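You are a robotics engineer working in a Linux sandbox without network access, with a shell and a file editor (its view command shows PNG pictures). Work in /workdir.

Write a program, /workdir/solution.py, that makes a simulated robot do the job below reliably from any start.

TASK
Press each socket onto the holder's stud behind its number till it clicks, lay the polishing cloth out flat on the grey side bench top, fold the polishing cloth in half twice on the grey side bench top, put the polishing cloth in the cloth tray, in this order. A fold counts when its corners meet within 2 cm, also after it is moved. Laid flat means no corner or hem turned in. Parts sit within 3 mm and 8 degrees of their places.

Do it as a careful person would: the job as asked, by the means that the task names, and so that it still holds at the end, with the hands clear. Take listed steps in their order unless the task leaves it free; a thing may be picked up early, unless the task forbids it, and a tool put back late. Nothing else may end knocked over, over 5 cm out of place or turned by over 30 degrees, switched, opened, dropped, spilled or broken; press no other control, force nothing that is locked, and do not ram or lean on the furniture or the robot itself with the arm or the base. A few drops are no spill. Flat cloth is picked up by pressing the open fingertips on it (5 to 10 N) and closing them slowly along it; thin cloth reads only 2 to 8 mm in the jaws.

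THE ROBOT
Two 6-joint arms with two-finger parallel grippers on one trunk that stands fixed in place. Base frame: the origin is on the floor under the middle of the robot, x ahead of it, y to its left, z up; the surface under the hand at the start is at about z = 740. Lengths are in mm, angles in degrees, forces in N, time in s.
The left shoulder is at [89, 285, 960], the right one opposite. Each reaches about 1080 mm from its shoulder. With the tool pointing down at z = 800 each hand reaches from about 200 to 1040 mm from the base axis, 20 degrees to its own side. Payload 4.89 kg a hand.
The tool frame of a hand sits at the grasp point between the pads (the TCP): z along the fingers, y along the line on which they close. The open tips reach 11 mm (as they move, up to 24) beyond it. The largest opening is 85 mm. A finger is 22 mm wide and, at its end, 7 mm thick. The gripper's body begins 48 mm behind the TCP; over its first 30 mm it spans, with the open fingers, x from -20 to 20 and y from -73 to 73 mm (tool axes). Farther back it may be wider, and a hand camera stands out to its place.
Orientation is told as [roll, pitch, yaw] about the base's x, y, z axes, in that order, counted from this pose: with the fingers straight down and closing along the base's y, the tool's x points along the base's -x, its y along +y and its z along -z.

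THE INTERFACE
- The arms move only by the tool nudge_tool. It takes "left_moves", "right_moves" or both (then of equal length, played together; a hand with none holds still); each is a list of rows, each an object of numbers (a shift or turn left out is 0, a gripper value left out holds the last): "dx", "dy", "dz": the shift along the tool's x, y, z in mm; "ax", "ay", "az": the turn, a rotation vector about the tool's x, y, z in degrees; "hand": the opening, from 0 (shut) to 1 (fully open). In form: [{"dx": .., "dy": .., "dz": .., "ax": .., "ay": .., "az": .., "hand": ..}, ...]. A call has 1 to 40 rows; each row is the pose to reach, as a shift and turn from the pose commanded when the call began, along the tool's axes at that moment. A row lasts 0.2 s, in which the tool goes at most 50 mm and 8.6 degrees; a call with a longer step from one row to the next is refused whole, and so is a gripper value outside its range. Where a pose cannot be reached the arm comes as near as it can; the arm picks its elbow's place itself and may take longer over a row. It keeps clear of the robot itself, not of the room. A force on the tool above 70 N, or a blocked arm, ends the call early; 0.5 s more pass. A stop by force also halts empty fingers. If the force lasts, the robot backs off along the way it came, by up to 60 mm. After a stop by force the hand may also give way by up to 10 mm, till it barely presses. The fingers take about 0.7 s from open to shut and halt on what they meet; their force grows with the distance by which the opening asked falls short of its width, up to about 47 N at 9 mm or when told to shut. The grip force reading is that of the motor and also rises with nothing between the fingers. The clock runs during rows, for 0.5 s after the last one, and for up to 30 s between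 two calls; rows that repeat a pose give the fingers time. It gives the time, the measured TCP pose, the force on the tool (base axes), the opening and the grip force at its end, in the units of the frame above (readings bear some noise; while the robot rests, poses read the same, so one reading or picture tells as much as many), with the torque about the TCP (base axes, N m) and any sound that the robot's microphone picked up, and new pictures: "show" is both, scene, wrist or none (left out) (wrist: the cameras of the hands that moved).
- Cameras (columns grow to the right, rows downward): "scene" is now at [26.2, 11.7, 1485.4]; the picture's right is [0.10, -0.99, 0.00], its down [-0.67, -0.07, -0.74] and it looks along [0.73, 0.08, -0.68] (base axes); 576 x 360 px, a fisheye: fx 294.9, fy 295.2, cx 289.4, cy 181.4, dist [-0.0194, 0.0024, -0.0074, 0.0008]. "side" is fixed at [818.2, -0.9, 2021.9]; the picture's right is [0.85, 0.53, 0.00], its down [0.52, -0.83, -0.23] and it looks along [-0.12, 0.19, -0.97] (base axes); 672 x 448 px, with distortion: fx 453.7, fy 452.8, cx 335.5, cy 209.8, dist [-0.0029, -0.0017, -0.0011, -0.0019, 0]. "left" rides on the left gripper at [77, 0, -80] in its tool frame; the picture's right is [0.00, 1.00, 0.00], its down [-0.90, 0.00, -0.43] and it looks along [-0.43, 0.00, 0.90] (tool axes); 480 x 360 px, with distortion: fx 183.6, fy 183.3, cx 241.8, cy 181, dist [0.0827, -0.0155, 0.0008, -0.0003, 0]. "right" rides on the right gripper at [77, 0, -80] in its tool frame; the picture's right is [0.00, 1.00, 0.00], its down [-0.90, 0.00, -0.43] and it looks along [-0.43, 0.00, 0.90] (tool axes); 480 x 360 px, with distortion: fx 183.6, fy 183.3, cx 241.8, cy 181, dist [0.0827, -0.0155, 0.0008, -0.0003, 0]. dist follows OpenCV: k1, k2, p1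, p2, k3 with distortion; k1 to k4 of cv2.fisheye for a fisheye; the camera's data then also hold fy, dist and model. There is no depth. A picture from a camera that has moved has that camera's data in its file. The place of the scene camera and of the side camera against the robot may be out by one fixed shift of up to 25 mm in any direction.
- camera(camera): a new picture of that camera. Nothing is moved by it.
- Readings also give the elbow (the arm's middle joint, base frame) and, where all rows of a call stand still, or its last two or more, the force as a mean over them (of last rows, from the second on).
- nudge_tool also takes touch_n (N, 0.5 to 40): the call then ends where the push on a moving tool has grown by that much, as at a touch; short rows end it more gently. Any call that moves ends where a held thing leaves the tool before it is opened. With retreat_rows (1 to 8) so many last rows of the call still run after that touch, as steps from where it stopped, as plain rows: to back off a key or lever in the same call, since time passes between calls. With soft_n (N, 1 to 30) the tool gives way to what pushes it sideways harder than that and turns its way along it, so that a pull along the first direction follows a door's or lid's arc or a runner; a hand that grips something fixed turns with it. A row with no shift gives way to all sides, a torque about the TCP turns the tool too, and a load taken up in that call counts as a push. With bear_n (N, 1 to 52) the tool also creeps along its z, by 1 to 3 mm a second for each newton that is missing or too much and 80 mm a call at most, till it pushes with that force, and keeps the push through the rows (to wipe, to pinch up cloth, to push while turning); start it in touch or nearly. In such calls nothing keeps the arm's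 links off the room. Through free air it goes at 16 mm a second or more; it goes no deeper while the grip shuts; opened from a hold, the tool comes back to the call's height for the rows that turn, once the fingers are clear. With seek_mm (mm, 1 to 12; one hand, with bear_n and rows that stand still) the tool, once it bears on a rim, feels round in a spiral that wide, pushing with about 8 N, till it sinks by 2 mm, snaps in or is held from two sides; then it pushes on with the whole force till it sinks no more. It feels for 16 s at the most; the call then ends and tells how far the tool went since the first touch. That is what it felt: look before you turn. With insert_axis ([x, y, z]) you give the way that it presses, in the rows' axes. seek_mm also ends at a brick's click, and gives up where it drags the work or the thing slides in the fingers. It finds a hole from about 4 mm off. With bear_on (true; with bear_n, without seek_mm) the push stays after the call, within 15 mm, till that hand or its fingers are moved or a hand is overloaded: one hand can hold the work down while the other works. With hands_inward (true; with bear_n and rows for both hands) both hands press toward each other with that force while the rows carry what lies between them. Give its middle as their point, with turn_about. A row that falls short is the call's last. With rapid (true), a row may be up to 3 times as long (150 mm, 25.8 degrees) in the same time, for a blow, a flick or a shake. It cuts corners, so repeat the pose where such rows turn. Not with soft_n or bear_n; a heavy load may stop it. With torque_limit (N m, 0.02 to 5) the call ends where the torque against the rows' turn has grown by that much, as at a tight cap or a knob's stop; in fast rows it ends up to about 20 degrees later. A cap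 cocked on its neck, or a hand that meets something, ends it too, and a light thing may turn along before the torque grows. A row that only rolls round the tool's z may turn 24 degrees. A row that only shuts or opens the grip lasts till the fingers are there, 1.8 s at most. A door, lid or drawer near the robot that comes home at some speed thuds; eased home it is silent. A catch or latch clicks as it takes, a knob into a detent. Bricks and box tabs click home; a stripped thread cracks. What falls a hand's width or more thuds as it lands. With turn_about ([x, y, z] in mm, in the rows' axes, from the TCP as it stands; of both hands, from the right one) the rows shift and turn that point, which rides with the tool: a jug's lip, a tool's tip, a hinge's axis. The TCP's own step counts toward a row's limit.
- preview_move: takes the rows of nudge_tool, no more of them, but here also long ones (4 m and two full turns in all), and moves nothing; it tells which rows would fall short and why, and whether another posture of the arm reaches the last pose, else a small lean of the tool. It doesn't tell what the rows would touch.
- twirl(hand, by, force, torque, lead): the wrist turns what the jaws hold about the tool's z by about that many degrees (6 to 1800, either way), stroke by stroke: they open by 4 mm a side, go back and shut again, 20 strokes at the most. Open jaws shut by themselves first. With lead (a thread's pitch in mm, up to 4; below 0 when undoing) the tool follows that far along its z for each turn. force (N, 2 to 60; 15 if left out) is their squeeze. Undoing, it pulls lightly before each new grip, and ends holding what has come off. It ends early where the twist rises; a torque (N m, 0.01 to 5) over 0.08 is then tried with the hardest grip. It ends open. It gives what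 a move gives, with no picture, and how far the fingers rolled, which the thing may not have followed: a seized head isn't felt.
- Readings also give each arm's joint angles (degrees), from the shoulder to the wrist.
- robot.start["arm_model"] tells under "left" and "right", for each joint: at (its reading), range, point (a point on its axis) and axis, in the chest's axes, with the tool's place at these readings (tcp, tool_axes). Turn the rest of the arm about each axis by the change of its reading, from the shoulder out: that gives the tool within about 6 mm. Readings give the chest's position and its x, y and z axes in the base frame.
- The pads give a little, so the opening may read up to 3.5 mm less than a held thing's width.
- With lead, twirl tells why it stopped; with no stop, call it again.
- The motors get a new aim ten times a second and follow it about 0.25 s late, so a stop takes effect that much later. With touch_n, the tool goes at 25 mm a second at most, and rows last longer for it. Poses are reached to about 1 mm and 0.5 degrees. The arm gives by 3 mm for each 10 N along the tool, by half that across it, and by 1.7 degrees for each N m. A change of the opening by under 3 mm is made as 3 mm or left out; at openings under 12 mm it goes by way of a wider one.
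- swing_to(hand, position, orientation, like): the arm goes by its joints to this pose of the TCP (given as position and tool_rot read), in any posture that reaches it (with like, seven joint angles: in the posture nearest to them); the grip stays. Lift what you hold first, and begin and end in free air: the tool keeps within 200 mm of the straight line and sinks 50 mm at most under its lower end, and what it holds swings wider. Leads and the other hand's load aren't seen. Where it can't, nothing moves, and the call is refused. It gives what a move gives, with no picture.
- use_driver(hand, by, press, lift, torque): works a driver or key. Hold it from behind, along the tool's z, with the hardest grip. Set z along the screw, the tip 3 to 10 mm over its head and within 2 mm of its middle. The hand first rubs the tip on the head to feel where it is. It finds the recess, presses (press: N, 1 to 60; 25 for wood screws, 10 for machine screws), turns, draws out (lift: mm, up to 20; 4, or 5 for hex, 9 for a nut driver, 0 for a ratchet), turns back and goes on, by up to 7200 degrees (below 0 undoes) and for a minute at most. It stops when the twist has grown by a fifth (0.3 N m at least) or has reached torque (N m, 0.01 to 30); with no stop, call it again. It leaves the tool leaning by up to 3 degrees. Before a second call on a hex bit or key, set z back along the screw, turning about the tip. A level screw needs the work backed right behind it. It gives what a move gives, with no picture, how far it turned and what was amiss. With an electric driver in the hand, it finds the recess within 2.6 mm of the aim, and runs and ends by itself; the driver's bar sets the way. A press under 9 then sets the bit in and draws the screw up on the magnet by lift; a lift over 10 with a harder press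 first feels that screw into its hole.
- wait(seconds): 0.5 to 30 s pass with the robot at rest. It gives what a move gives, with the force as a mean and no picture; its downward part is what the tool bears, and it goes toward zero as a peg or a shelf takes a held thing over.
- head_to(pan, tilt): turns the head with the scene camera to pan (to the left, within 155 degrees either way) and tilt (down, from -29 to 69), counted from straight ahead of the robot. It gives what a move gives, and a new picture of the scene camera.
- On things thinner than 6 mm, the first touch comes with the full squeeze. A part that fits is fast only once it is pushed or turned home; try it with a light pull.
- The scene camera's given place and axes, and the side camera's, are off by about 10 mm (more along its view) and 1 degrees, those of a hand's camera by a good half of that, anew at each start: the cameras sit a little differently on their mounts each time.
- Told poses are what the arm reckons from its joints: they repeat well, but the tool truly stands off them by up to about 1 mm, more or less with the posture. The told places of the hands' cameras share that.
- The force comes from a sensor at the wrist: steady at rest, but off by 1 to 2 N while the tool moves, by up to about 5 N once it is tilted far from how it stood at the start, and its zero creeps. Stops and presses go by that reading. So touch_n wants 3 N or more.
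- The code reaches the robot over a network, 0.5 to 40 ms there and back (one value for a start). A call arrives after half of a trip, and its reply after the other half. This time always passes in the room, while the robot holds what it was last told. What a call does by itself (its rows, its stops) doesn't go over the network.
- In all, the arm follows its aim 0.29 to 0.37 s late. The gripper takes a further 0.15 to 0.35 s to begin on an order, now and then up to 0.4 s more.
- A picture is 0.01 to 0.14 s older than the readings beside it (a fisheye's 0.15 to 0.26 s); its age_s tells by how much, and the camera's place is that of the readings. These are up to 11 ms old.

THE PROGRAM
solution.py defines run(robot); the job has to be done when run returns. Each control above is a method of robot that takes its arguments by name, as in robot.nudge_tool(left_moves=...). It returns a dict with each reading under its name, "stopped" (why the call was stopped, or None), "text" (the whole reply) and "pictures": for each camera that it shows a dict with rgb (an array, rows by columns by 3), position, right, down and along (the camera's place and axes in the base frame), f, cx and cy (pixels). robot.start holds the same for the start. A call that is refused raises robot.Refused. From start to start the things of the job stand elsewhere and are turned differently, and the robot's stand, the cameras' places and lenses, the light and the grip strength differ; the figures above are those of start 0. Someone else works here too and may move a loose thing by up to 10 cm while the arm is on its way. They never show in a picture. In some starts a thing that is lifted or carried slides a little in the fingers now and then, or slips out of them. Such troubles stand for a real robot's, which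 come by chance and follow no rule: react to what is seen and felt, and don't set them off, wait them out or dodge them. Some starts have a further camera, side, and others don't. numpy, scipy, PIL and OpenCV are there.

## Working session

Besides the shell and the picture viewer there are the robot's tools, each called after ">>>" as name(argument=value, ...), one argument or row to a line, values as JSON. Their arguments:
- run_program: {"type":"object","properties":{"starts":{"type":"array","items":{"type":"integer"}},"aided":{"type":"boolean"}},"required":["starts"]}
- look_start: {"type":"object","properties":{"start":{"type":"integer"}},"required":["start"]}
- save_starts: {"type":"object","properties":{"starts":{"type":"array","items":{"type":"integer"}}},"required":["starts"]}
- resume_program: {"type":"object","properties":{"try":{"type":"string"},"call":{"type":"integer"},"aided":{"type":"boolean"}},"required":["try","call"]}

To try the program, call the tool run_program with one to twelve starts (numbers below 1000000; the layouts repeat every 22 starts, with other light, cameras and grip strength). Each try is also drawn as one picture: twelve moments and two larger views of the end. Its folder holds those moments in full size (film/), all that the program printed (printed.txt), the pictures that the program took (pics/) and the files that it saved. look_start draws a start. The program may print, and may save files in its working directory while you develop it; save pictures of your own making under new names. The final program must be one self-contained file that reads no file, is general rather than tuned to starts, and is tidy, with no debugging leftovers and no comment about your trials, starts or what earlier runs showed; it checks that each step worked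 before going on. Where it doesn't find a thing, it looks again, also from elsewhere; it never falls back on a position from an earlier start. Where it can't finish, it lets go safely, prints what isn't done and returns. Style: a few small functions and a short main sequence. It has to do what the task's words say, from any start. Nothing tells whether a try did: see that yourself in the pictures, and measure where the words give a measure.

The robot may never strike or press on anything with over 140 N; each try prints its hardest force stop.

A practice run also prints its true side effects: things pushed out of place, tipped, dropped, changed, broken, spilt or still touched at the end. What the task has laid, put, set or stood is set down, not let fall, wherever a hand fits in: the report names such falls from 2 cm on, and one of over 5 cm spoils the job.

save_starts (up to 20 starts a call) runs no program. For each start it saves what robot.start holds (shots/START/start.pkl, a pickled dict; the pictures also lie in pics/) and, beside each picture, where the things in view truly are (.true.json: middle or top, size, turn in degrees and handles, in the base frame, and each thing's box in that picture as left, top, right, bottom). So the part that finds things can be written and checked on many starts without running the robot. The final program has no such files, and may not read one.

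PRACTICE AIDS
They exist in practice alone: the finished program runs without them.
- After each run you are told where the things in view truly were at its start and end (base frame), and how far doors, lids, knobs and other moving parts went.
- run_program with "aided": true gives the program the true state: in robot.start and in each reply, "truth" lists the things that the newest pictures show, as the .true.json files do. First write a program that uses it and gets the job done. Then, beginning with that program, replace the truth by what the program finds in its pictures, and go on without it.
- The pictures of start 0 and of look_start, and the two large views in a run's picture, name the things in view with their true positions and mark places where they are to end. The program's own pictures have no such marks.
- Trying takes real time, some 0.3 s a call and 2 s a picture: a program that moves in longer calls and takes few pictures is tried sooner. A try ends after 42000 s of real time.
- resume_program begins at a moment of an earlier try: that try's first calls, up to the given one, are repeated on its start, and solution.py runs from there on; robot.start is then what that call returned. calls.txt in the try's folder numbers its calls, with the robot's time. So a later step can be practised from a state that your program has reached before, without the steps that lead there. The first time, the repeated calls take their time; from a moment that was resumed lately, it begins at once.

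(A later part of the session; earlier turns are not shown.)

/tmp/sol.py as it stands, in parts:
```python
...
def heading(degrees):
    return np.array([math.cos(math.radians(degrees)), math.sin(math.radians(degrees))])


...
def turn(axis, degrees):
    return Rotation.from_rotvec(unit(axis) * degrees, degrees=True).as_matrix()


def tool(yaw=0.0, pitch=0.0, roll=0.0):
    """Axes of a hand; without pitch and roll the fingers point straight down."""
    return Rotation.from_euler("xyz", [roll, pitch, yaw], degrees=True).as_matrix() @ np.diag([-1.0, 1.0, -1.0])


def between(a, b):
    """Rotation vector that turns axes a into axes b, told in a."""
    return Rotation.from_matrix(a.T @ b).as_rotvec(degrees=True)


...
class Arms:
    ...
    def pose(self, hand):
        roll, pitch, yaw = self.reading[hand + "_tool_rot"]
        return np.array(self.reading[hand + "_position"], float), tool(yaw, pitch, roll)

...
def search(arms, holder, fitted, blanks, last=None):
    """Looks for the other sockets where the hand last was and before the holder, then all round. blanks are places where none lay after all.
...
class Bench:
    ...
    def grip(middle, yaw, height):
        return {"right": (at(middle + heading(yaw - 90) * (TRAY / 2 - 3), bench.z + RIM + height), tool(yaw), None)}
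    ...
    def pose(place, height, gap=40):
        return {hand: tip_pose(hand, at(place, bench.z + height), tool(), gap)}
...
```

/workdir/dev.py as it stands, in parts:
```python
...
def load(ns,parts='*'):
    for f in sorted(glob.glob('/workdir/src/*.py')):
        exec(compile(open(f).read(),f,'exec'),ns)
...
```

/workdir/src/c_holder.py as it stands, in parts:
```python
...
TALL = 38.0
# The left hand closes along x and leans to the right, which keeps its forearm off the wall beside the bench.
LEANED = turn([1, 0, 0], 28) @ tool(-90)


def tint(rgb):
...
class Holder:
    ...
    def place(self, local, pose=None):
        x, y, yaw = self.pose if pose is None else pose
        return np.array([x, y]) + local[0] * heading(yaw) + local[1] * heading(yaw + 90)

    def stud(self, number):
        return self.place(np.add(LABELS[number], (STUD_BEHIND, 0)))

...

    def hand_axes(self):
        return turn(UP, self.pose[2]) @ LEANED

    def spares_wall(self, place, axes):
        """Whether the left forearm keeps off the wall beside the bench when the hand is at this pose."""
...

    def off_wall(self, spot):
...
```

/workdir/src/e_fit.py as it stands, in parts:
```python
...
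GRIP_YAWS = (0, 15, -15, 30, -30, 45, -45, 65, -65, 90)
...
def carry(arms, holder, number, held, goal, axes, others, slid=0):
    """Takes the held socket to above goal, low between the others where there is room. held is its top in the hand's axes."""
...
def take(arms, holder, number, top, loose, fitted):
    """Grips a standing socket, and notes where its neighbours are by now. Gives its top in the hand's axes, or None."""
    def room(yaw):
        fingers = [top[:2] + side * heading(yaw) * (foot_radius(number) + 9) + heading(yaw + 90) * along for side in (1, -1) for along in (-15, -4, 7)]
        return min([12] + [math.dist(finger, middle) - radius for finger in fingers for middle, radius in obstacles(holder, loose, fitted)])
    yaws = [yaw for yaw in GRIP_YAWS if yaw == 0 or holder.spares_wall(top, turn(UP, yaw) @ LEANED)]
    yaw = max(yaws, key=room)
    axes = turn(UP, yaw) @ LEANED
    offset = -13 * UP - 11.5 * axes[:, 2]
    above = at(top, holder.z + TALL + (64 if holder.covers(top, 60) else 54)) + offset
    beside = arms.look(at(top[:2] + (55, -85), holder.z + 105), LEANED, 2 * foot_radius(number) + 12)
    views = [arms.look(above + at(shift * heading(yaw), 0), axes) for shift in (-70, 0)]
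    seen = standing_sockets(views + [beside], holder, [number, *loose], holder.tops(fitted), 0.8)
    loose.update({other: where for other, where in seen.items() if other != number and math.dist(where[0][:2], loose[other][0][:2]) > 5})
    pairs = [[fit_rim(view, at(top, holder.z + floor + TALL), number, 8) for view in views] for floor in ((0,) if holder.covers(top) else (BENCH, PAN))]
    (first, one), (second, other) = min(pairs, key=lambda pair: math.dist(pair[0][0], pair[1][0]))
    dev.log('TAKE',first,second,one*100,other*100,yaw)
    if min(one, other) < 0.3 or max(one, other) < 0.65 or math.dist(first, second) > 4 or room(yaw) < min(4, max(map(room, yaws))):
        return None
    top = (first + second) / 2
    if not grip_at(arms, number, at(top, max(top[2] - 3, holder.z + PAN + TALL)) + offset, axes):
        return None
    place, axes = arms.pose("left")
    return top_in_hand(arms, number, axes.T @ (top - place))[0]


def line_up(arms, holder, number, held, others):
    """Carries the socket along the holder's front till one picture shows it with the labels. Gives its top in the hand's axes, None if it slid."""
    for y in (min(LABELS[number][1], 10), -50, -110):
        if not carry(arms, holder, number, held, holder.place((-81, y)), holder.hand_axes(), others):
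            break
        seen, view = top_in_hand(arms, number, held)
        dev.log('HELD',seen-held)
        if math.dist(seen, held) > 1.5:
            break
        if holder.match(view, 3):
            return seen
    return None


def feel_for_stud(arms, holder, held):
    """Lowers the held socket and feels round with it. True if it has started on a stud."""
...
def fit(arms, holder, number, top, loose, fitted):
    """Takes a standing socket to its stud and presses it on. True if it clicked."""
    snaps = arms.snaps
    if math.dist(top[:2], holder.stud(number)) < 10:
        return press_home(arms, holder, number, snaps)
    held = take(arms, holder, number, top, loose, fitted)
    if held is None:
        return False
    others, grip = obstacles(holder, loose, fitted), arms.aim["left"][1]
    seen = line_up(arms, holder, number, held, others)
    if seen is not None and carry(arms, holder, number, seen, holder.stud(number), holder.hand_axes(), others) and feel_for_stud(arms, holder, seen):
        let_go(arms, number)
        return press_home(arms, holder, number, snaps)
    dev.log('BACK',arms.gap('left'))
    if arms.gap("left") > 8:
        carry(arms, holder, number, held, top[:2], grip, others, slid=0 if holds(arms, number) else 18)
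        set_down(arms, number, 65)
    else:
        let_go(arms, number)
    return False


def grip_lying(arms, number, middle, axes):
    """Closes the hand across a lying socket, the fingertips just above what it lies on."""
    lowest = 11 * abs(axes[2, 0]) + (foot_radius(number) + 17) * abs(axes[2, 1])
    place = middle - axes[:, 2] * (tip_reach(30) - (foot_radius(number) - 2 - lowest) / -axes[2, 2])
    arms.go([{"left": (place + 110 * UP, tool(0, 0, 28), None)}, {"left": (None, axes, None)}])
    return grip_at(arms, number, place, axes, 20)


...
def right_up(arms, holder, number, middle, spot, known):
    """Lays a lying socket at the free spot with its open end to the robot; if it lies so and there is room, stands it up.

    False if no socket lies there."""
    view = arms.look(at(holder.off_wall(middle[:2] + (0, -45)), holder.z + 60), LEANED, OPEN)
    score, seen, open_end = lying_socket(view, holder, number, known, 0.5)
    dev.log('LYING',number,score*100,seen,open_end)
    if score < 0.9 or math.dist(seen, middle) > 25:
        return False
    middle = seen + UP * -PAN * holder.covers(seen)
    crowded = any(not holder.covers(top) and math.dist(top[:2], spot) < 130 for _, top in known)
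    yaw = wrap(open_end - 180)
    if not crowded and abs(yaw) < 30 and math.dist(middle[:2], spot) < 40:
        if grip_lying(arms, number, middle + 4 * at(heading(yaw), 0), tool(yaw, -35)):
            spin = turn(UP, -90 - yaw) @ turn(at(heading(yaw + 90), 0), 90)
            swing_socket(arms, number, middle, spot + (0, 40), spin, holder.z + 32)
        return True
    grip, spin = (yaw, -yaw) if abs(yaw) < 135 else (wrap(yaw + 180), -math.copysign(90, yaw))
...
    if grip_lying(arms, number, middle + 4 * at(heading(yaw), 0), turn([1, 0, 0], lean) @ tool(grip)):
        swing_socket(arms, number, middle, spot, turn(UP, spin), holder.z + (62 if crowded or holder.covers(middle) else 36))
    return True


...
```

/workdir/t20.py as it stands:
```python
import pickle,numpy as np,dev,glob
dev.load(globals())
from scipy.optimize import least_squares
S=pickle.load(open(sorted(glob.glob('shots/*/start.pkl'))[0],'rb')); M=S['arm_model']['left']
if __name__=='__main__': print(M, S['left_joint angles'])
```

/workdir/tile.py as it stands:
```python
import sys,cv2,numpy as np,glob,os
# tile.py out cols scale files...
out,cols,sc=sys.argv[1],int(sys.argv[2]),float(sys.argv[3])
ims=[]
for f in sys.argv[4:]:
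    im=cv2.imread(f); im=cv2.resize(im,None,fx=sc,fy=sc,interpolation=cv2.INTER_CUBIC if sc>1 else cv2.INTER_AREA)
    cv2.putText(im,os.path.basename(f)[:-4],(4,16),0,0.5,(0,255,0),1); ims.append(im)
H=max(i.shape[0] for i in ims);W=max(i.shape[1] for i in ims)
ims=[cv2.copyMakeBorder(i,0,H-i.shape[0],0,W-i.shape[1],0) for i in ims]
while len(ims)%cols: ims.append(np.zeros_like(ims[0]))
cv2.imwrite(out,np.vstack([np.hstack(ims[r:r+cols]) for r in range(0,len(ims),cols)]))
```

```bash
cd /workdir; cat >> t20.py <<'EOF'
def fk(q):
    P=[np.array(p) for p in M['point']]+[np.array(M['tcp'])]; A=[np.array(a,float) for a in M['axis']]; R=np.array(M['tool_axes']).T
    for i in range(7):
        if i==2: continue
        T=turn(A[i],q[i]-M['at'][i])
        for j in range(i+1,8): P[j]=P[i]+T@(P[j]-P[i])
        for j in range(i+1,7): A[j]=T@A[j]
        R=T@R
    return np.array(P)+(0,0,960),R
def ik(p,R):
    f=lambda q:(lambda P,Q:np.r_[P[-1]-p,3*between(Q,R)])(*fk(q))
    r=least_squares(f,np.array(M['at'])+[0,20,0,0,0,0,0]); return r.x,fk(r.x)[0],np.abs(r.fun).max()
if __name__=='__main__':
  for name,p,(ro,pi,ya),wall in (('hit a',(644.8,435.8,868.9),(3,5,-18),585),('hit b',(549.5,471.8,785.9),(-1,28,-91),585),('b aim',(548,484,815),(-1,28,-91),585),('b aim low',(548,484,779),(-1,28,-91),585),
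      ('ok 14',(580,466,779),(0,28,-90),585),('ok 22',(520,442,779),(0,28,-90),585),('ok 14',(580,516,779),(0,28,-90),635),('ok 14',(730,566,779),(0,28,-90),685),('ok 14',(630,566,779),(0,28,-90),685),('ok lying',(643.5,463,778.5),(17,8,-23),585),('stud',(810,425,790),(0,28,-90),585),('search',(520,465,847),(0,28,-90),585)):
    q,P,e=ik(np.array(p,float),tool(ya,pi,ro)); print(name,q.round(),'elbow',P[3].round(),'w1',P[4].round(),'w2',P[5].round(),'clear',round(wall-P[4][1]),round(e,2))
EOF
python t20.py | tail -12
```

```text
hit a [-13.  24.   0. 103. 124.  95. -31.] elbow [ 229.  451. 1349.] w1 [ 536.  519. 1115.] w2 [ 563.  395. 1115.] clear 66 0.0
hit b [  -9.   27.    0.  125.  156.  118. -100.] elbow [ 252.  442. 1339.] w1 [434. 469. 993.] w2 [453. 343. 993.] clear 116 0.0
b aim [ -10.   23.    0.  125.  152.  118. -102.] elbow [ 224.  442. 1352.] w1 [ 430.  478. 1020.] w2 [ 452.  353. 1020.] clear 107 0.0
b aim low [ -10.   28.    0.  125.  158.  118. -102.] elbow [ 258.  448. 1335.] w1 [430. 478. 984.] w2 [452. 353. 984.] clear 107 0.0
ok 14 [ -7.  30.   0. 120. 154. 118. -98.] elbow [ 273.  441. 1327.] w1 [465. 465. 986.] w2 [481. 340. 986.] clear 120 0.0
ok 22 [ -5.  26.   0. 129. 158. 118. -96.] elbow [ 244.  430. 1343.] w1 [409. 446. 988.] w2 [420. 319. 988.] clear 139 0.0
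ok 14 [ -13.   31.    0.  121.  158.  117. -105.] elbow [ 273.  462. 1326.] w1 [455. 504. 981.] w2 [483. 380. 981.] clear 131 0.0
ok 14 [ -14.   44.    0.   94.  145.  117. -106.] elbow [ 345.  485. 1268.] w1 [603. 551. 980.] w2 [634. 428. 980.] clear 134 0.0
ok 14 [ -17.   35.    0.  112.  156.  117. -109.] elbow [ 296.  484. 1308.] w1 [499. 545. 977.] w2 [535. 424. 977.] clear 140 0.0
ok lying [-10.  33.   0. 109. 146. 109. -34.] elbow [ 292.  453. 1315.] w1 [ 525.  493. 1003.] w2 [ 547.  368. 1003.] clear 92 0.0
stud [ -2.  50.   0.  75. 127. 118. -92.] elbow [ 388.  424. 1231.] w1 [ 706.  435. 1002.] w2 [ 710.  308. 1002.] clear 150 0.0
search [ -8.  16.   0. 128. 148. 118. -99.] elbow [ 174.  429. 1369.] w1 [ 403.  463. 1053.] w2 [ 421.  337. 1053.] clear 122 0.0
```

```bash
cd /workdir; python tile.py pics/a.png 2 1.2 start0/pics/000_scene.png start0/pics/000_side.png
```

```text
(no output)
```

View /workdir/pics/a.png

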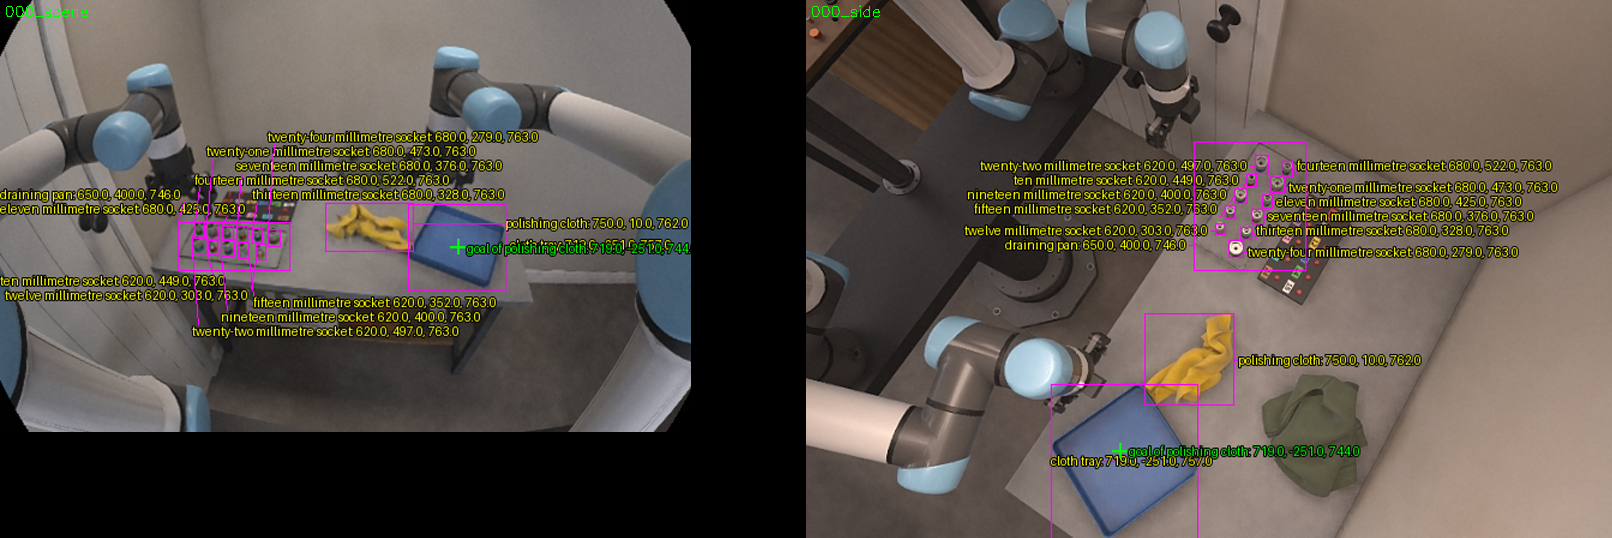

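```bash
cd /workdir; cat > t21.py <<'EOF'
# moves of things that were not in the hand
import sys,glob,pickle,re,numpy as np
for d in sorted(sum([glob.glob('runs/'+a+'*') for a in sys.argv[1:]],[])):
    last={}; out=[]; held=set()
    for f in sorted(glob.glob(d+'/p*.pkl'),key=lambda f:int(f.split('/p')[-1].split('_')[0])):
        for t in pickle.load(open(f,'rb'))['truth'] or []:
            n=t['name']
            if re.search('milli|pan|holder',n) and 'centre' in t and n not in held:
                p=np.append(t['centre'],t['yaw'])
                if 'milli' in n and p[2]>768: held.add(n); continue
                if n in last and abs(p-last[n])[:2].max()>15 and abs(p[2]-last[n][2])<2: out.append(f"#{f.split('/p')[-1][:3]} {n[:9]}{(p-last[n])[[0,1,3]].round().astype(int).tolist()}".replace(', ',','))
                last[n]=p
    if out: print(d[5:],' '.join(out[:4]))
EOF
python t21.py 01 02 046 047 048 049 05 2>&1 | cut -c1-170 | tail -50
```

```text
010_start2 #132 nineteen [42,-64,-1]
012_start16 #592 nineteen [68,-60,77] #605 nineteen [-3,-78,-180]
012_start3 #105 ten milli[70,-26,-1]
013_start1 #030 nineteen [21,-22,0] #223 thirteen [-39,28,253] #269 nineteen [58,-36,-82]
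013_start16 #137 fifteen m[-79,-13,2] #137 seventeen[-80,-10,2] #137 nineteen [-53,-5,2] #137 twenty-on[-83,-10,2]
013_start3 #118 twelve mi[117,76,-6] #118 fifteen m[31,11,3] #118 seventeen[24,20,6] #118 nineteen [28,11,3]
049_start24 #142 seventeen[-16,4,-5] #142 twenty-fo[-24,4,-5] #142 socket ho[-34,25,-13]
049_start26 #192 fifteen m[-18,7,-5] #192 socket ho[-35,2,-14]
049_start27 #049 seventeen[-2,51,3] #082 ten milli[-38,0,10] #082 fifteen m[-21,1,10] #082 seventeen[-35,10,10]
049_start31 #230 twenty-tw[33,-36,50]
049_start34 #032 twenty-on[-31,0,0] #481 twenty-on[83,-170,-17] #481 draining [32,-37,0]
049_start35 #080 twenty-tw[31,-1,-4]
049_start40 #047 socket ho[-16,3,6]
050_start23 #254 thirteen [-39,29,254]
050_start28 #130 seventeen[3,51,-1] #176 seventeen[41,-6,16] #301 twenty-fo[45,-4,4] #307 twenty-fo[-47,5,1]
050_start30 #030 eleven mi[-30,-4,1] #114 seventeen[21,8,5] #114 nineteen [19,2,5] #114 twenty-fo[29,8,5]
050_start38 #057 thirteen [-25,18,-1] #217 twenty-tw[84,-96,-4] #446 nineteen [41,-37,-102] #470 nineteen [0,26,180]
053_start23 #216 twenty-tw[38,-70,-2] #282 thirteen [-88,-5,343] #306 thirteen [49,34,-268]
053_start28 #333 ten milli[84,-35,0]
053_start32 #032 nineteen [24,-20,-1]
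054_start45 #030 seventeen[-29,10,-1] #260 thirteen [-43,22,-108]
054_start50 #049 ten milli[-41,46,-23] #049 eleven mi[-55,24,-23] #049 twelve mi[-98,57,-23] #049 fourteen [-17,16,-24]
```

```bash
cd /workdir; grep -E '^#(44[0-9]) ' runs/054_start44/log.txt | cut -c1-330; python - <<'EOF'
def rep(a,b):
    global s
    assert a in s,a
    s=s.replace(a,b)
s=open('src/c_holder.py').read()
rep('''# The left hand closes along x and leans to the right, which keeps its forearm off the wall beside the bench.
LEANED = turn([1, 0, 0], 28) @ tool(-90)
''','''# The left hand closes along x and leans to the right, which keeps its forearm off the wall beside the bench.
LEAN = 28
LEANED = tool(-90, LEAN)
''')
rep('''    def hand_axes(self):
        return turn(UP, self.pose[2]) @ LEANED
''','''    def hand_axes(self, lean=LEAN):
        return tool(self.pose[2] - 90, lean)
''')
rep('''        """Whether the left forearm keeps off the wall beside the bench when the hand is at this pose."""
        return place[1] - WRIST * axes[1, 2] < self.pose[1] + 80
''','''        """Whether at this pose of the hand the left forearm keeps off the wall, and off the door knob before the bench."""
        return place[1] - WRIST * axes[1, 2] < self.pose[1] + np.interp(place[0] - self.pose[0], (-170, -130), (25, 80))

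    def lean_at(self, place, least):
        return next((lean for lean in range(least, 42) if self.spares_wall(place, tool(-90, lean))), 42)
''')
open('src/c_holder.py','w').write(s)
s=open('src/e_fit.py').read()
rep('''    yaws = [yaw for yaw in GRIP_YAWS if yaw == 0 or holder.spares_wall(top, turn(UP, yaw) @ LEANED)]
    yaw = max(yaws, key=room)
    axes = turn(UP, yaw) @ LEANED
''','''    lean = holder.lean_at(top[:2] - 70 * AHEAD, LEAN)
    yaws = [yaw for yaw in GRIP_YAWS if yaw == 0 or holder.spares_wall(top[:2] - 70 * heading(yaw), tool(yaw - 90, lean))]
    yaw = max(yaws, key=room)
    axes = tool(yaw - 90, lean)
''')
rep('''def line_up(arms, holder, number, held, others):''','''def line_up(arms, holder, number, held, lean, others):''')
rep('''holder.place((-81, y)), holder.hand_axes(), others)''','''holder.place((-81, y)), holder.hand_axes(lean), others)''')
rep('''    seen = line_up(arms, holder, number, held, others)
    if seen is not None and carry(arms, holder, number, seen, holder.stud(number), holder.hand_axes(), others) and feel_for_stud(arms, holder, seen):
''','''    lean = math.degrees(math.acos(-grip[2, 2]))
    seen = line_up(arms, holder, number, held, lean, others)
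    if (seen is not None and carry(arms, holder, number, seen, holder.stud(number), holder.hand_axes(lean), others)
            and feel_for_stud(arms, holder, seen)):
''')
rep('''    lean = next((lean for lean in range(36) if holder.spares_wall(middle, tool(0, 0, lean))), 36)
''','')
rep('''turn([1, 0, 0], lean) @ tool(grip)):''','''turn([1, 0, 0], holder.lean_at(middle, 0)) @ tool(grip)):''')
rep('tool(0, 0, 28)','tool(0, 0, LEAN)')
open('src/e_fit.py','w').write(s)
EOF
python -c "
import dev; dev.load(globals())
print(np.abs(LEANED-turn([1,0,0],28)@tool(-90)).max(), np.abs(tool(-70,28)-turn(UP,20)@LEANED).max())"
```

```text
#440 nudge_ lay_hem t=854.2 (6s) L[756.4,-193.8,894.4] r[6,-5,-90] F[-0.4,-0.5,-0.6] g16.4/0 R[759.3,-336.8,894.8] r[0,0,90] F[0.3,0.2,0.3] g16.0/0 
#441 nudge_ travel t=857.4 (2s) L[618.7,300.4,1008.3] r[0,0,-30] F[0.9,-0.3,-0.1] g40.5/0 R[619.3,-300.8,1007.9] r[0,0,30] F[0.2,0.3,0.2] g40.0/0 
#442 nudge_ travel t=859.3 (1s) R[618.4,-500.9,1006.8] r[0,0,0] F[-0.1,0.3,0.6] g40.0/0 
#443 nudge_ travel t=862.4 (2s) L[690.1,-144.7,1075.5] r[0,0,-4] F[1.0,0.1,0.1] g85.3/0 left hand out of reach, approached as far as the arm can: row 11 (row 11: joint 3 at its end (1 is at the shoulder); short by 30.0 mm and 2.0 degrees)
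#444 nudge_ travel t=863.2 (0s) L[690.4,-146.5,1075.5] r[0,0,-4] F[0.9,0.0,0.0] g85.3/0 left hand out of reach, approached as far as the arm can: row 1 (row 1: joint 3 at its end (1 is at the shoulder); short by 35.0 mm and 2.0 degrees)
#445 nudge_ travel t=864.0 (0s) L[688.3,-145.3,1082.6] r[0,-1,-4] F[0.6,-0.2,-0.2] g85.3/0 left hand out of reach, approached as far as the arm can: row 1 (row 1: joint 3 at its end (1 is at the shoulder); short by 8.0 mm and 0.0 degrees)
#446 camera look t=None (1s) camera=left 
#447 nudge_ travel t=867.4 (2s) L[619.8,300.4,1010.2] r[0,0,-30] F[0.8,-0.3,0.0] g40.0/0 
#448 nudge_ travel t=869.4 (1s) R[710.8,-266.4,1067.6] r[0,0,0] F[-0.4,-0.1,0.3] g85.3/0 
#449 camera look t=None (0s) camera=right 
1.0424362768233015e-16 2.220446049250313e-16
```

```bash
cd /workdir && cat solution.py && cat xc.py && cat build.py && wc -l src/*.py && ls runs | tail -5
```

```text
import sys; sys.path.insert(0,'/workdir')
import xc, dev
def run(robot):
    xc.run(dev.Spy(robot))
# cloth experiments (dev)
import dev
from dev import log
dev.load(globals())
def begin(robot):
    spy=dev.Spy(robot); arms=Arms(spy)
    arms.move('right',[520,-420,1030],tool(),OPEN)
    holder=Holder(752); locate_holder(arms,holder); feel_plate(arms,holder); log('CAL',calibrate(arms,holder),str(np.round(arms.mount,3).tolist()),holder.z)
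    bench=find_bench(arms,holder)
    return spy,arms,holder,bench

def cached(robot,run):
    import re,glob
    L=open(glob.glob('/workdir/runs/'+run)[0]+'/log.txt').read().split('\n')
    spy=dev.Spy(robot); arms=Arms(spy)
    g=lambda k:[l for l in L if l.startswith(k)][0]
    arms.mount=np.array(eval(re.search(r'\[.*\]',g('CAL')).group(0)))
    z,f,l=map(float,g('BENCH').split()[1:]); bench=Bench(z,f,l,float(g('STRIP').split()[1]))
    log(g('CAL')); log(g('BENCH')); log(g('STRIP'))
    return spy,arms,bench

def state(spy,arms,name,tag=''):
    sn=arms.heard("snap"); r=spy.r.camera(camera="left"); T={t['name']:t for t in r.get('truth') or []}
    t=[v for k,v in T.items() if k.startswith(name+' ')]
    p,a=arms.pose('left'); tip=p+tip_reach(arms.gap('left'))*a[:,2]-11*a[:,0]
    log('S',tag,'edge',tip,'rot',np.array(arms.reading['left_tool_rot']),'F',arms.force('left'),'M',str(arms.reading['left_moment']),'gap',arms.gap('left'),*([t[0]['centre'],t[0]['tilt']] if t else []),T.get('socket holder',{}).get('centre'),'snap' if arms.heard('snap') else '')
def exp(robot):
    spy=dev.Spy(robot); arms=Arms(spy)
    state(spy,arms,'ten')
    p=arms.aim['left'][0]
    for d in (12,14,16,18,20,22,24,26,28,30,32):
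        arms.move('left',p-d*UP,step=3,hold=2,within=30); state(spy,arms,'ten',d)
        if arms.reading['stopped'] or arms.force('left')[2]>55: break
    arms.move('left',p); state(spy,arms,'ten','up')

def exp(robot):
    spy=dev.Spy(robot); arms=Arms(spy)
    arms.mount=np.array(eval(re.search(r'\[.*\]',[l for l in open('/workdir/runs/050_start28/log.txt') if l.startswith('CAL')][0]).group(0)))
    holder=Holder(752.6); holder.pose=np.array([770,324,-1.0])
    arms.move('left',arms.aim['left'][0]+40*UP)
    axes=turn(UP,holder.pose[2])@LEANED
    view=arms.look(at(holder.stud(10)+(0,-30),holder.z+100),axes,OPEN)
    log('MATCH',list(holder.match(view,3)),holder.pose,holder.stud(10))
    top,q=fit_rim(view,at(holder.stud(10),holder.z+TALL+4),10,10); log('TOP',top,q*100)
    def pose(spot,h,gap): return at(spot,holder.z+TALL+h)-tip_reach(gap)*axes[:,2]+11*axes[:,0]
    for n,name in ((14,'fourteen'),(11,'eleven')):
      for drift in ((0,0),(-0.13,0.08)):
        gap=1.1*n-6; s=holder.stud(n)
        arms.move('left',pose(s,40,gap),axes,gap,hold=2); arms.move('left',pose(s,5,gap),hold=2); state(spy,arms,name,str(drift))
        for d in (10,20):
            arms.move('left',pose(s+np.multiply(drift,d),-d,gap),step=3.5,hold=2,within=40); state(spy,arms,name,d)
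        arms.move('left',pose(s,5,gap),step=8);arms.move('left',pose(s,40,gap))
    gap=5; s=holder.stud(10); name='ten'
    arms.move('left',pose(top,40,gap),axes,gap,hold=2); arms.move('left',pose(top,12,gap),hold=1); state(spy,arms,name,'above')
    arms.move('left',pose(top,0,gap),step=3.5,hold=1,within=40); state(spy,arms,name,'on')
    for sh in (0.5,1):
        arms.move('left',pose(top[:2]+sh*(s-top[:2]),0,gap),step=3.5,hold=1,within=40); state(spy,arms,name,sh*100)
    for d in (5,10,15,20,25):
        arms.move('left',pose(s+np.multiply((-0.13,0.08),d),-d,gap),step=3.5,hold=1,within=40); state(spy,arms,name,d)
    arms.move('left',pose(s,40,gap)); state(spy,arms,name,'up')

def run_sockets(robot):
    arms=Arms(dev.Spy(robot))
    try: put_sockets_on(arms); log('DONE')
    except Trouble as t: print('Not done',t)
# builds the single-file program from src/, without the development hooks
import glob,re,sys,ast
text=''.join(open(f).read() for f in sorted(glob.glob('/workdir/src/*.py')))
lines=[l for l in text.split('\n') if not re.match(r"\s*(if laid and tray: )?dev\.",l)]
text='\n'.join(lines).replace(", show='wrist'","").replace("m=holder.match","holder.match")
text=re.sub(r'\n{4,}','\n\n\n',text)
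assert 'dev' not in re.findall(r'\w+',text)
ast.parse(text)
open(sys.argv[1],'w').write(text)
print(len(text.split('\n')),'lines; longest',max(map(len,text.split('\n'))))
  182 src/a_motion.py
   64 src/b_view.py
  155 src/c_holder.py
  142 src/d_sockets.py
  253 src/e_fit.py
  157 src/f_cloth.py
  201 src/g_handle.py
  123 src/h_spread.py
   68 src/i_main.py
 1345 total
054_start49
054_start50
054_start51
054_start52
054_start53
```

```bash
cd /workdir && cat src/a_motion.py src/b_view.py src/c_holder.py
```

```text
"""Presses the sockets onto their studs, then spreads, folds and stows the polishing cloth.

Lengths are in mm, angles in degrees, places in the robot's base frame.
"""
import contextlib
import itertools
import math
import re

import cv2
import numpy as np
from scipy import ndimage, optimize
from scipy.sparse import csgraph
from scipy.spatial.transform import Rotation

HANDS = ("left", "right")
SIDES = {"left": 1, "right": -1}
FEET = {hand: np.array([60.0, 420.0 * side, 960.0]) for hand, side in SIDES.items()}
WRIST = 266.0
OPEN = 85.0
TOP = 740.0
AHEAD = np.array([1.0, 0.0])
UP = np.array([0.0, 0.0, 1.0])


class Trouble(Exception):
    """A step cannot be finished."""


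# ---------------------------------------------------------------- geometry

def unit(v):
    return np.asarray(v, float) / np.linalg.norm(v)


def heading(degrees):
    return np.array([math.cos(math.radians(degrees)), math.sin(math.radians(degrees))])


def bearing(v):
    return math.degrees(math.atan2(v[1], v[0]))


def wrap(degrees, period=360.0):
    return (degrees + period / 2) % period - period / 2


def across(v):
    return np.array([-v[1], v[0]])


def at(xy, z):
    return np.array([xy[0], xy[1], z], float)


def turn(axis, degrees):
    return Rotation.from_rotvec(unit(axis) * degrees, degrees=True).as_matrix()


def tool(yaw=0.0, pitch=0.0, roll=0.0):
    """Axes of a hand; without pitch and roll the fingers point straight down."""
    return Rotation.from_euler("xyz", [roll, pitch, yaw], degrees=True).as_matrix() @ np.diag([-1.0, 1.0, -1.0])


def between(a, b):
    """Rotation vector that turns axes a into axes b, told in a."""
    return Rotation.from_matrix(a.T @ b).as_rotvec(degrees=True)


def tip_reach(gap):
    """How far the fingertips stand beyond the grasp point at this opening."""
    return float(np.interp(gap, [15, 30, 45, 60, 85], [23.7, 23.0, 21.3, 18.3, 10.5]))


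# ---------------------------------------------------------------- motion

class Arms:
    """Moves the hands to poses in the base frame and keeps the newest readings."""

    def __init__(self, robot):
        self.robot = robot
        self.reading = robot.start
        self.aim = {hand: self.pose(hand) for hand in HANDS}
        self.mount = np.zeros(6)
        self.halt_on_loss = True
        self.snaps = 0

    def pose(self, hand):
        roll, pitch, yaw = self.reading[hand + "_tool_rot"]
        return np.array(self.reading[hand + "_position"], float), tool(yaw, pitch, roll)

    def gap(self, hand):
        return self.reading[hand + "_finger_gap"]

    def force(self, hand):
        return np.array(self.reading[hand + "_contact_force"], float)

    def heard(self, sound):
        return sound in self.reading["text"]

    def look(self, place=None, axes=None, gap=None, hand="left"):
        """Takes a picture with a hand's camera, from this pose of the hand."""
        if place is not None:
            self.travel({hand: (place, axes, gap)})
        return View(self.robot.camera(camera=hand)["pictures"][hand], self.mount * (hand == "left"))

    def travel(self, poses):
        """Goes through free air to {hand: (place, axes, gap)}, or as near as it can; high up, by the joints if the straight way is barred."""
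        if self.go([poses], hold=1):
            return
        for hand, (place, axes, gap) in poses.items():
            if not self.move(hand, place, axes, gap, hold=1) and place[2] > TOP + 200:
                self.move(hand, self.aim[hand][0] + max(place[2] - self.aim[hand][0][2], 0) * UP)
                angles = Rotation.from_matrix(axes @ tool()).as_euler("xyz", degrees=True)
                with contextlib.suppress(self.robot.Refused):
                    self.reading = self.robot.swing_to(hand=hand, position=place.tolist(), orientation=angles.tolist(),
                                                       like=list(self.robot.start[hand + "_joint angles"]))
                    self.aim[hand] = self.pose(hand)

    def can(self, legs):
        """Whether these legs are in reach and clear of the robot itself."""
        track = self._track(legs, 100)
        return len(track) <= 40 and "every row is in reach" in self.robot.preview_move(**self._moves(track))["text"]

    def move(self, hand, place=None, axes=None, gap=None, **options):
        return self.go([{hand: (place, axes, gap)}], **options)

    def must(self, legs, **options):
        """Like go, for moves without which the next ones would do harm."""
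        if not self.go(legs, within=20, **options):
            raise Trouble("an arm did not get where it had to")

    def go(self, legs, step=45.0, hold=0, within=6, **options):
        """Plays legs of {hand: (place, axes, gap)}, where None keeps what was. True if all arrived."""
        track = self._track(legs, step)
        track += track[-1:] * hold
        for first in range(0, len(track), 40):
            part = track[first:first + 40]
            self.reading = self.robot.nudge_tool(**self._moves(part), **options)
            self.snaps += self.heard("snap")
            arrived = not self.reading["stopped"]
            for hand, (place, axes, _) in part[-1].items():
                here = self.pose(hand)
                short = np.linalg.norm(here[0] - place) > within or np.linalg.norm(between(here[1], axes)) > 0.7 * within
                self.aim[hand] = here if short or self.reading["stopped"] or "bear_n" in options else (place, axes)
                arrived = arrived and (not short or "bear_n" in options)
            lost = re.search(r"row (\d+).*left the tool", self.reading["text"])
            if lost and not self.halt_on_loss:
                return self.go(track[first + int(lost[1]):] or track[-1:], step, within=within, **options)
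            if not arrived:
                return False
        return True

    def _track(self, legs, step):
        now = {hand: self.aim[hand] for hand in HANDS if any(hand in leg for leg in legs)}
        track = []
        for leg in legs:
            moves = {}
            for hand, (start, axes) in now.items():
                place, end_axes, gap = leg.get(hand, (None, None, None))
                moves[hand] = (np.zeros(3) if place is None else np.asarray(place, float) - start,
                               np.zeros(3) if end_axes is None else between(axes, end_axes), gap)
            rows = max(1, *(math.ceil(max(np.linalg.norm(shift) / step, np.linalg.norm(spin) / 8))
                            for shift, spin, _ in moves.values()))
            for share in np.arange(1, rows + 1) / rows:
                track.append({hand: (now[hand][0] + share * shift,
                                     now[hand][1] @ Rotation.from_rotvec(share * spin, degrees=True).as_matrix(), gap)
                              for hand, (shift, spin, gap) in moves.items()})
            now = {hand: poses[:2] for hand, poses in track[-1].items()}
        return track

    def _moves(self, track):
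        return {hand + "_moves": [self._row(hand, *poses[hand]) for poses in track] for hand in track[0]}

    def _row(self, hand, place, axes, gap):
        start, start_axes = self.aim[hand]
        numbers = [*start_axes.T @ (place - start), *between(start_axes, axes)]
        row = dict(zip(("dx", "dy", "dz", "ax", "ay", "az"), map(float, numbers)))
        if gap is not None:
            row["hand"] = float(np.clip(gap / OPEN, 0, 1))
        return row


# ---------------------------------------------------------------- pictures

class View:
    """A picture with its camera; mount is a correction (shift, turn) in the camera's own axes."""

    def __init__(self, picture, mount=np.zeros(6)):
        self.picture = picture
        self.rgb = np.asarray(picture["rgb"], np.float32)
        self.remount(mount)

    def remount(self, mount):
        told = np.column_stack([self.picture[name] for name in ("right", "down", "along")])
        self.place = np.asarray(self.picture["position"], float) + told @ mount[:3]
        self.axes = told @ Rotation.from_rotvec(mount[3:], degrees=True).as_matrix()
        return self

    def project(self, points):
        """Pixels of points in the base frame; what the lens cannot show goes off the picture."""
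        x, y, z = np.moveaxis((np.asarray(points, float) - self.place) @ self.axes, -1, 0)
        hidden = z < 0.45 * np.hypot(x, y) + 1e-6
        z = np.where(hidden, 1e6, z)
        x, y = x / z, y / z
        r2 = x * x + y * y
        k = self.picture["dist"]
        if self.picture["model"] == "fisheye":
            r = np.sqrt(r2) + 1e-9
            angle = np.arctan(r)
            scale = angle * np.polyval([k[3], k[2], k[1], k[0], 1], angle ** 2) / r
            x, y = x * scale, y * scale
        else:
            hidden = hidden | (r2 > 3.2)
            scale = np.polyval([k[4], k[1], k[0], 1], r2)
            x, y = (x * scale + 2 * k[2] * x * y + k[3] * (r2 + 2 * x * x),
                    y * scale + 2 * k[3] * x * y + k[2] * (r2 + 2 * y * y))
        pixels = np.stack([self.picture["f"] * x + self.picture["cx"], self.picture["fy"] * y + self.picture["cy"]], -1)
        pixels[hidden] = -100
        return pixels

    def sample(self, points, layer=None):
        """The picture, or a layer of its size, at these points; NaN off the picture."""
        pixels = self.project(points).astype(np.float32)
        grid = pixels.reshape(pixels.shape[0], -1, 2)
        values = cv2.remap(self.rgb if layer is None else layer, grid, None, cv2.INTER_LINEAR,
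                           borderMode=cv2.BORDER_CONSTANT, borderValue=(np.nan,) * 3)
        return values.reshape(pixels.shape[:-1] + values.shape[2:])


class Chart:
    """A level grid of points: rows run along x, columns along y."""

    def __init__(self, middle, half, z, cell):
        self.cell = cell
        self.origin = np.asarray(middle[:2], float) - half
        xs, ys = (self.origin[i] + np.arange(0, 2 * np.broadcast_to(half, 2)[i], cell) for i in range(2))
        self.points = np.stack(np.broadcast_arrays(xs[:, None], ys[None, :], float(z)), -1)

    def xy(self, pixels):
        """Places of (column, row) pixels."""
        return self.origin + np.asarray(pixels, float)[..., ::-1] * self.cell

    def pixels(self, xy):
        return ((np.asarray(xy, float)[..., :2] - self.origin) / self.cell)[..., ::-1]



# ---------------------------------------------------------------- the holder

# Middles of the number labels on the holder's plate; each stud stands straight behind its label.
LABELS = {**{number: (12.0, y) for number, y in zip((10, 11, 12, 13, 14, 15), np.linspace(105, -105, 6))},
          **{number: (-50.0, y) for number, y in zip((17, 19, 21, 22, 24), np.linspace(102, -102, 5))}}
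STUD_BEHIND = 28.0
# Heights of the bench top, the pan's floor and the studs' tops, counted from the plate.
BENCH, PAN, STUD = -12.0, -8.0, 10.0
TALL = 38.0
# The left hand closes along x and leans to the right, which keeps its forearm off the wall beside the bench.
LEAN = 28
LEANED = tool(-90, LEAN)


def tint(rgb):
    """A colour without its brightness."""
    return rgb / (rgb.sum(-1, keepdims=True) + 1e-6)


def paint(samples):
    """The ground colour among samples of a patch with dark print on it."""
    samples = samples.reshape(-1, 3)
    samples = samples[np.isfinite(samples[:, 0])]
    if len(samples) == 0:
        return np.zeros(3)
    bright = samples.max(1)
    return np.median(samples[bright >= np.median(bright)], 0)


def find_labels(view, z):
    """Label-sized bright patches as (middle, direction of the long side, colour)."""
    chart = Chart(view.place[:2], min(1.3 * (view.place[2] - z), 420), z, 0.6)
    rgb = view.sample(chart.points)
    bright = np.nan_to_num(rgb.max(-1), nan=255)
    ground = cv2.morphologyEx(cv2.GaussianBlur(bright, (0, 0), 2), cv2.MORPH_OPEN, np.ones((45, 45), np.uint8))
    labels = []
    for ratio in (1.45, 1.22):
        mask = cv2.morphologyEx((bright > ratio * ground + 8).astype(np.uint8), cv2.MORPH_CLOSE, np.ones((5, 5), np.uint8))
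        for contour in cv2.findContours(mask, cv2.RETR_LIST, cv2.CHAIN_APPROX_NONE)[0]:
            hull = cv2.convexHull(contour)
            box = cv2.minAreaRect(hull)
            short, long = np.sort(box[1]) * chart.cell
            moments = cv2.moments(hull)
            if 15 < short < 23 and 27.5 < long < 37 and moments["m00"] > 0.86 * box[1][0] * box[1][1]:
                corners = chart.xy(cv2.boxPoints(box))
                middle = chart.xy(np.array([moments["m10"], moments["m01"]]) / moments["m00"])
                side = max(corners[1] - corners[0], corners[2] - corners[1], key=np.linalg.norm)
                if all(math.dist(middle, label[0]) > 8 for label in labels):
                    labels.append((middle, bearing(side), paint(rgb[cv2.fillConvexPoly(np.zeros_like(mask), hull, 1) > 0])))
    return labels


class Holder:
    """Where the holder stands, and the colours of its labels."""

    def __init__(self, z):
        self.z = z
        self.pose = None
        self.colours = {}

    def place(self, local, pose=None):
        x, y, yaw = self.pose if pose is None else pose
        return np.array([x, y]) + local[0] * heading(yaw) + local[1] * heading(yaw + 90)

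    def stud(self, number):
        return self.place(np.add(LABELS[number], (STUD_BEHIND, 0)))

    def tops(self, numbers):
        """(number, top) of these sockets when they sit on their studs."""
        return [(number, at(self.stud(number), self.z + TALL)) for number in numbers]

    def covers(self, xy, margin=0.0):
        return np.all([abs((xy[..., :2] - self.pose[:2]) @ heading(self.pose[2] + angle)) < half + margin for angle, half in ((0, 62), (90, 126))], 0)

    def hand_axes(self, lean=LEAN):
        return tool(self.pose[2] - 90, lean)

    def spares_wall(self, place, axes):
        """Whether at this pose of the hand the left forearm keeps off the wall, and off the door knob before the bench."""
        return place[1] - WRIST * axes[1, 2] < self.pose[1] + np.interp(place[0] - self.pose[0], (-170, -130), (25, 80))

    def lean_at(self, place, least):
        return next((lean for lean in range(least, 42) if self.spares_wall(place, tool(-90, lean))), 42)

    def off_wall(self, spot):
        return np.minimum(spot, (np.inf, self.pose[1] + 140))

    def match(self, view, least):
        """Fits the holder to the labels in a picture. Gives {number: label}, empty if too few fit."""
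        labels = find_labels(view, self.z)
        slack = 0.03 if self.colours else 0.12
        best = (0, None, {})
        for (first, second), (one, other) in itertools.product(itertools.combinations(labels, 2), itertools.permutations(LABELS, 2)):
            span, local = second[0] - first[0], np.subtract(LABELS[other], LABELS[one])
            yaw, scale = wrap(bearing(span) - bearing(local)), math.hypot(*span) / math.hypot(*local)
            if abs(scale - 1) < slack and abs(wrap(first[1] - yaw - 90, 180)) < 8 and math.hypot(*local) > 45:
                pose = np.append((first[0] + second[0]) / 2 - self.place(np.add(LABELS[one], LABELS[other]) * scale / 2, (0, 0, yaw)), yaw)
                pairs = self._pair(labels, pose, scale)
                best = max(best, (sum(label[3] for label in pairs.values()), pose, pairs), key=lambda fit: fit[0])
        _, pose, pairs = best
        if len(pairs) < least:
            return {}
        def misses(pose):
            return np.concatenate([self.place(LABELS[number], pose) - label[0] for number, label in pairs.items()])
        self.pose = optimize.least_squares(misses, pose, loss="soft_l1", f_scale=0.4).x
        return pairs

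    def _pair(self, labels, pose, scale):
        """The labels that lie where this pose has them, each with how well it does."""
        places = np.array([self.place(np.multiply(local, scale), pose) for local in LABELS.values()])
        off = np.linalg.norm(places[:, None] - [label[0] for label in labels], axis=-1)
        return {number: (*labels[row.argmin()], 1 - (row.min() / 7) ** 2) for number, row in zip(LABELS, off) if row.min() < 5
                and (number not in self.colours or np.abs(tint(labels[row.argmin()][2]) - tint(self.colours[number])).max() < 0.06)}


def locate_holder(arms, holder):
    for height, spot in itertools.product((230, 300), ((770, 280), (770, 100), (900, 280), (620, 250), (770, -100))):
        if holder.match(arms.look(at(spot, TOP + height), tool(), OPEN), 5 if holder.colours else 9):
            return
    raise Trouble("the socket holder was not found")


def calibrate(arms, holder):
    """Finds how the left camera sits on its hand, from views of the labels; notes their colours."""
    views = []
    for x, y, height, axes in ((0, 0, 150, tool()), (0, 0, 140, tool(70)), (10, -70, 90, tool()), (0, -40, 140, tool(-70)),
                               (-60, -100, 80, LEANED), (40, -80, 70, LEANED), (-20, -40, 110, LEANED)):
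        view = arms.look(at(holder.pose[:2] + (x, y), holder.z + height), axes, OPEN)
        pairs = holder.match(view, 6)
        views.append((view, {number: view.project(at(label[0], holder.z)[None])[0] for number, label in pairs.items()}, holder.pose, pairs))
    views = [seen for seen in views if seen[1]]
    def misses(x):
        return np.concatenate([(view.remount(x[:6]).project(np.array([at(holder.place(LABELS[number], x[6:]), holder.z) for number in pixels]))
                                - list(pixels.values())).ravel() for view, pixels, _, _ in views])
    if len(views) < 5:
        return False
    fit = optimize.least_squares(misses, np.append(arms.mount, holder.pose))
    if fit.fun.std() > 1.0:
        return False
    arms.mount, holder.pose = fit.x[:6], fit.x[6:]
    holder.colours = {number: np.median([pairs[number][2] for *_, pairs in views if number in pairs], 0) for number in LABELS}
    return True


def feel_plate(arms, holder):
    """Touches a label with the shut fingers to learn the plate's height."""
    spot = holder.place(LABELS[21])
    axes = tool(wrap(holder.pose[2] + 90, 180))
    arms.move("left", at(spot, holder.z + 45), axes, 0, hold=3)
    if arms.move("left", at(spot, holder.z + 5), step=2, touch_n=4):
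        raise Trouble("the holder's plate was not felt")
    holder.z = arms.pose("left")[0][2] - tip_reach(0) + 0.3 * arms.force("left")[2]
    arms.move("left", at(spot, holder.z + 80))
```

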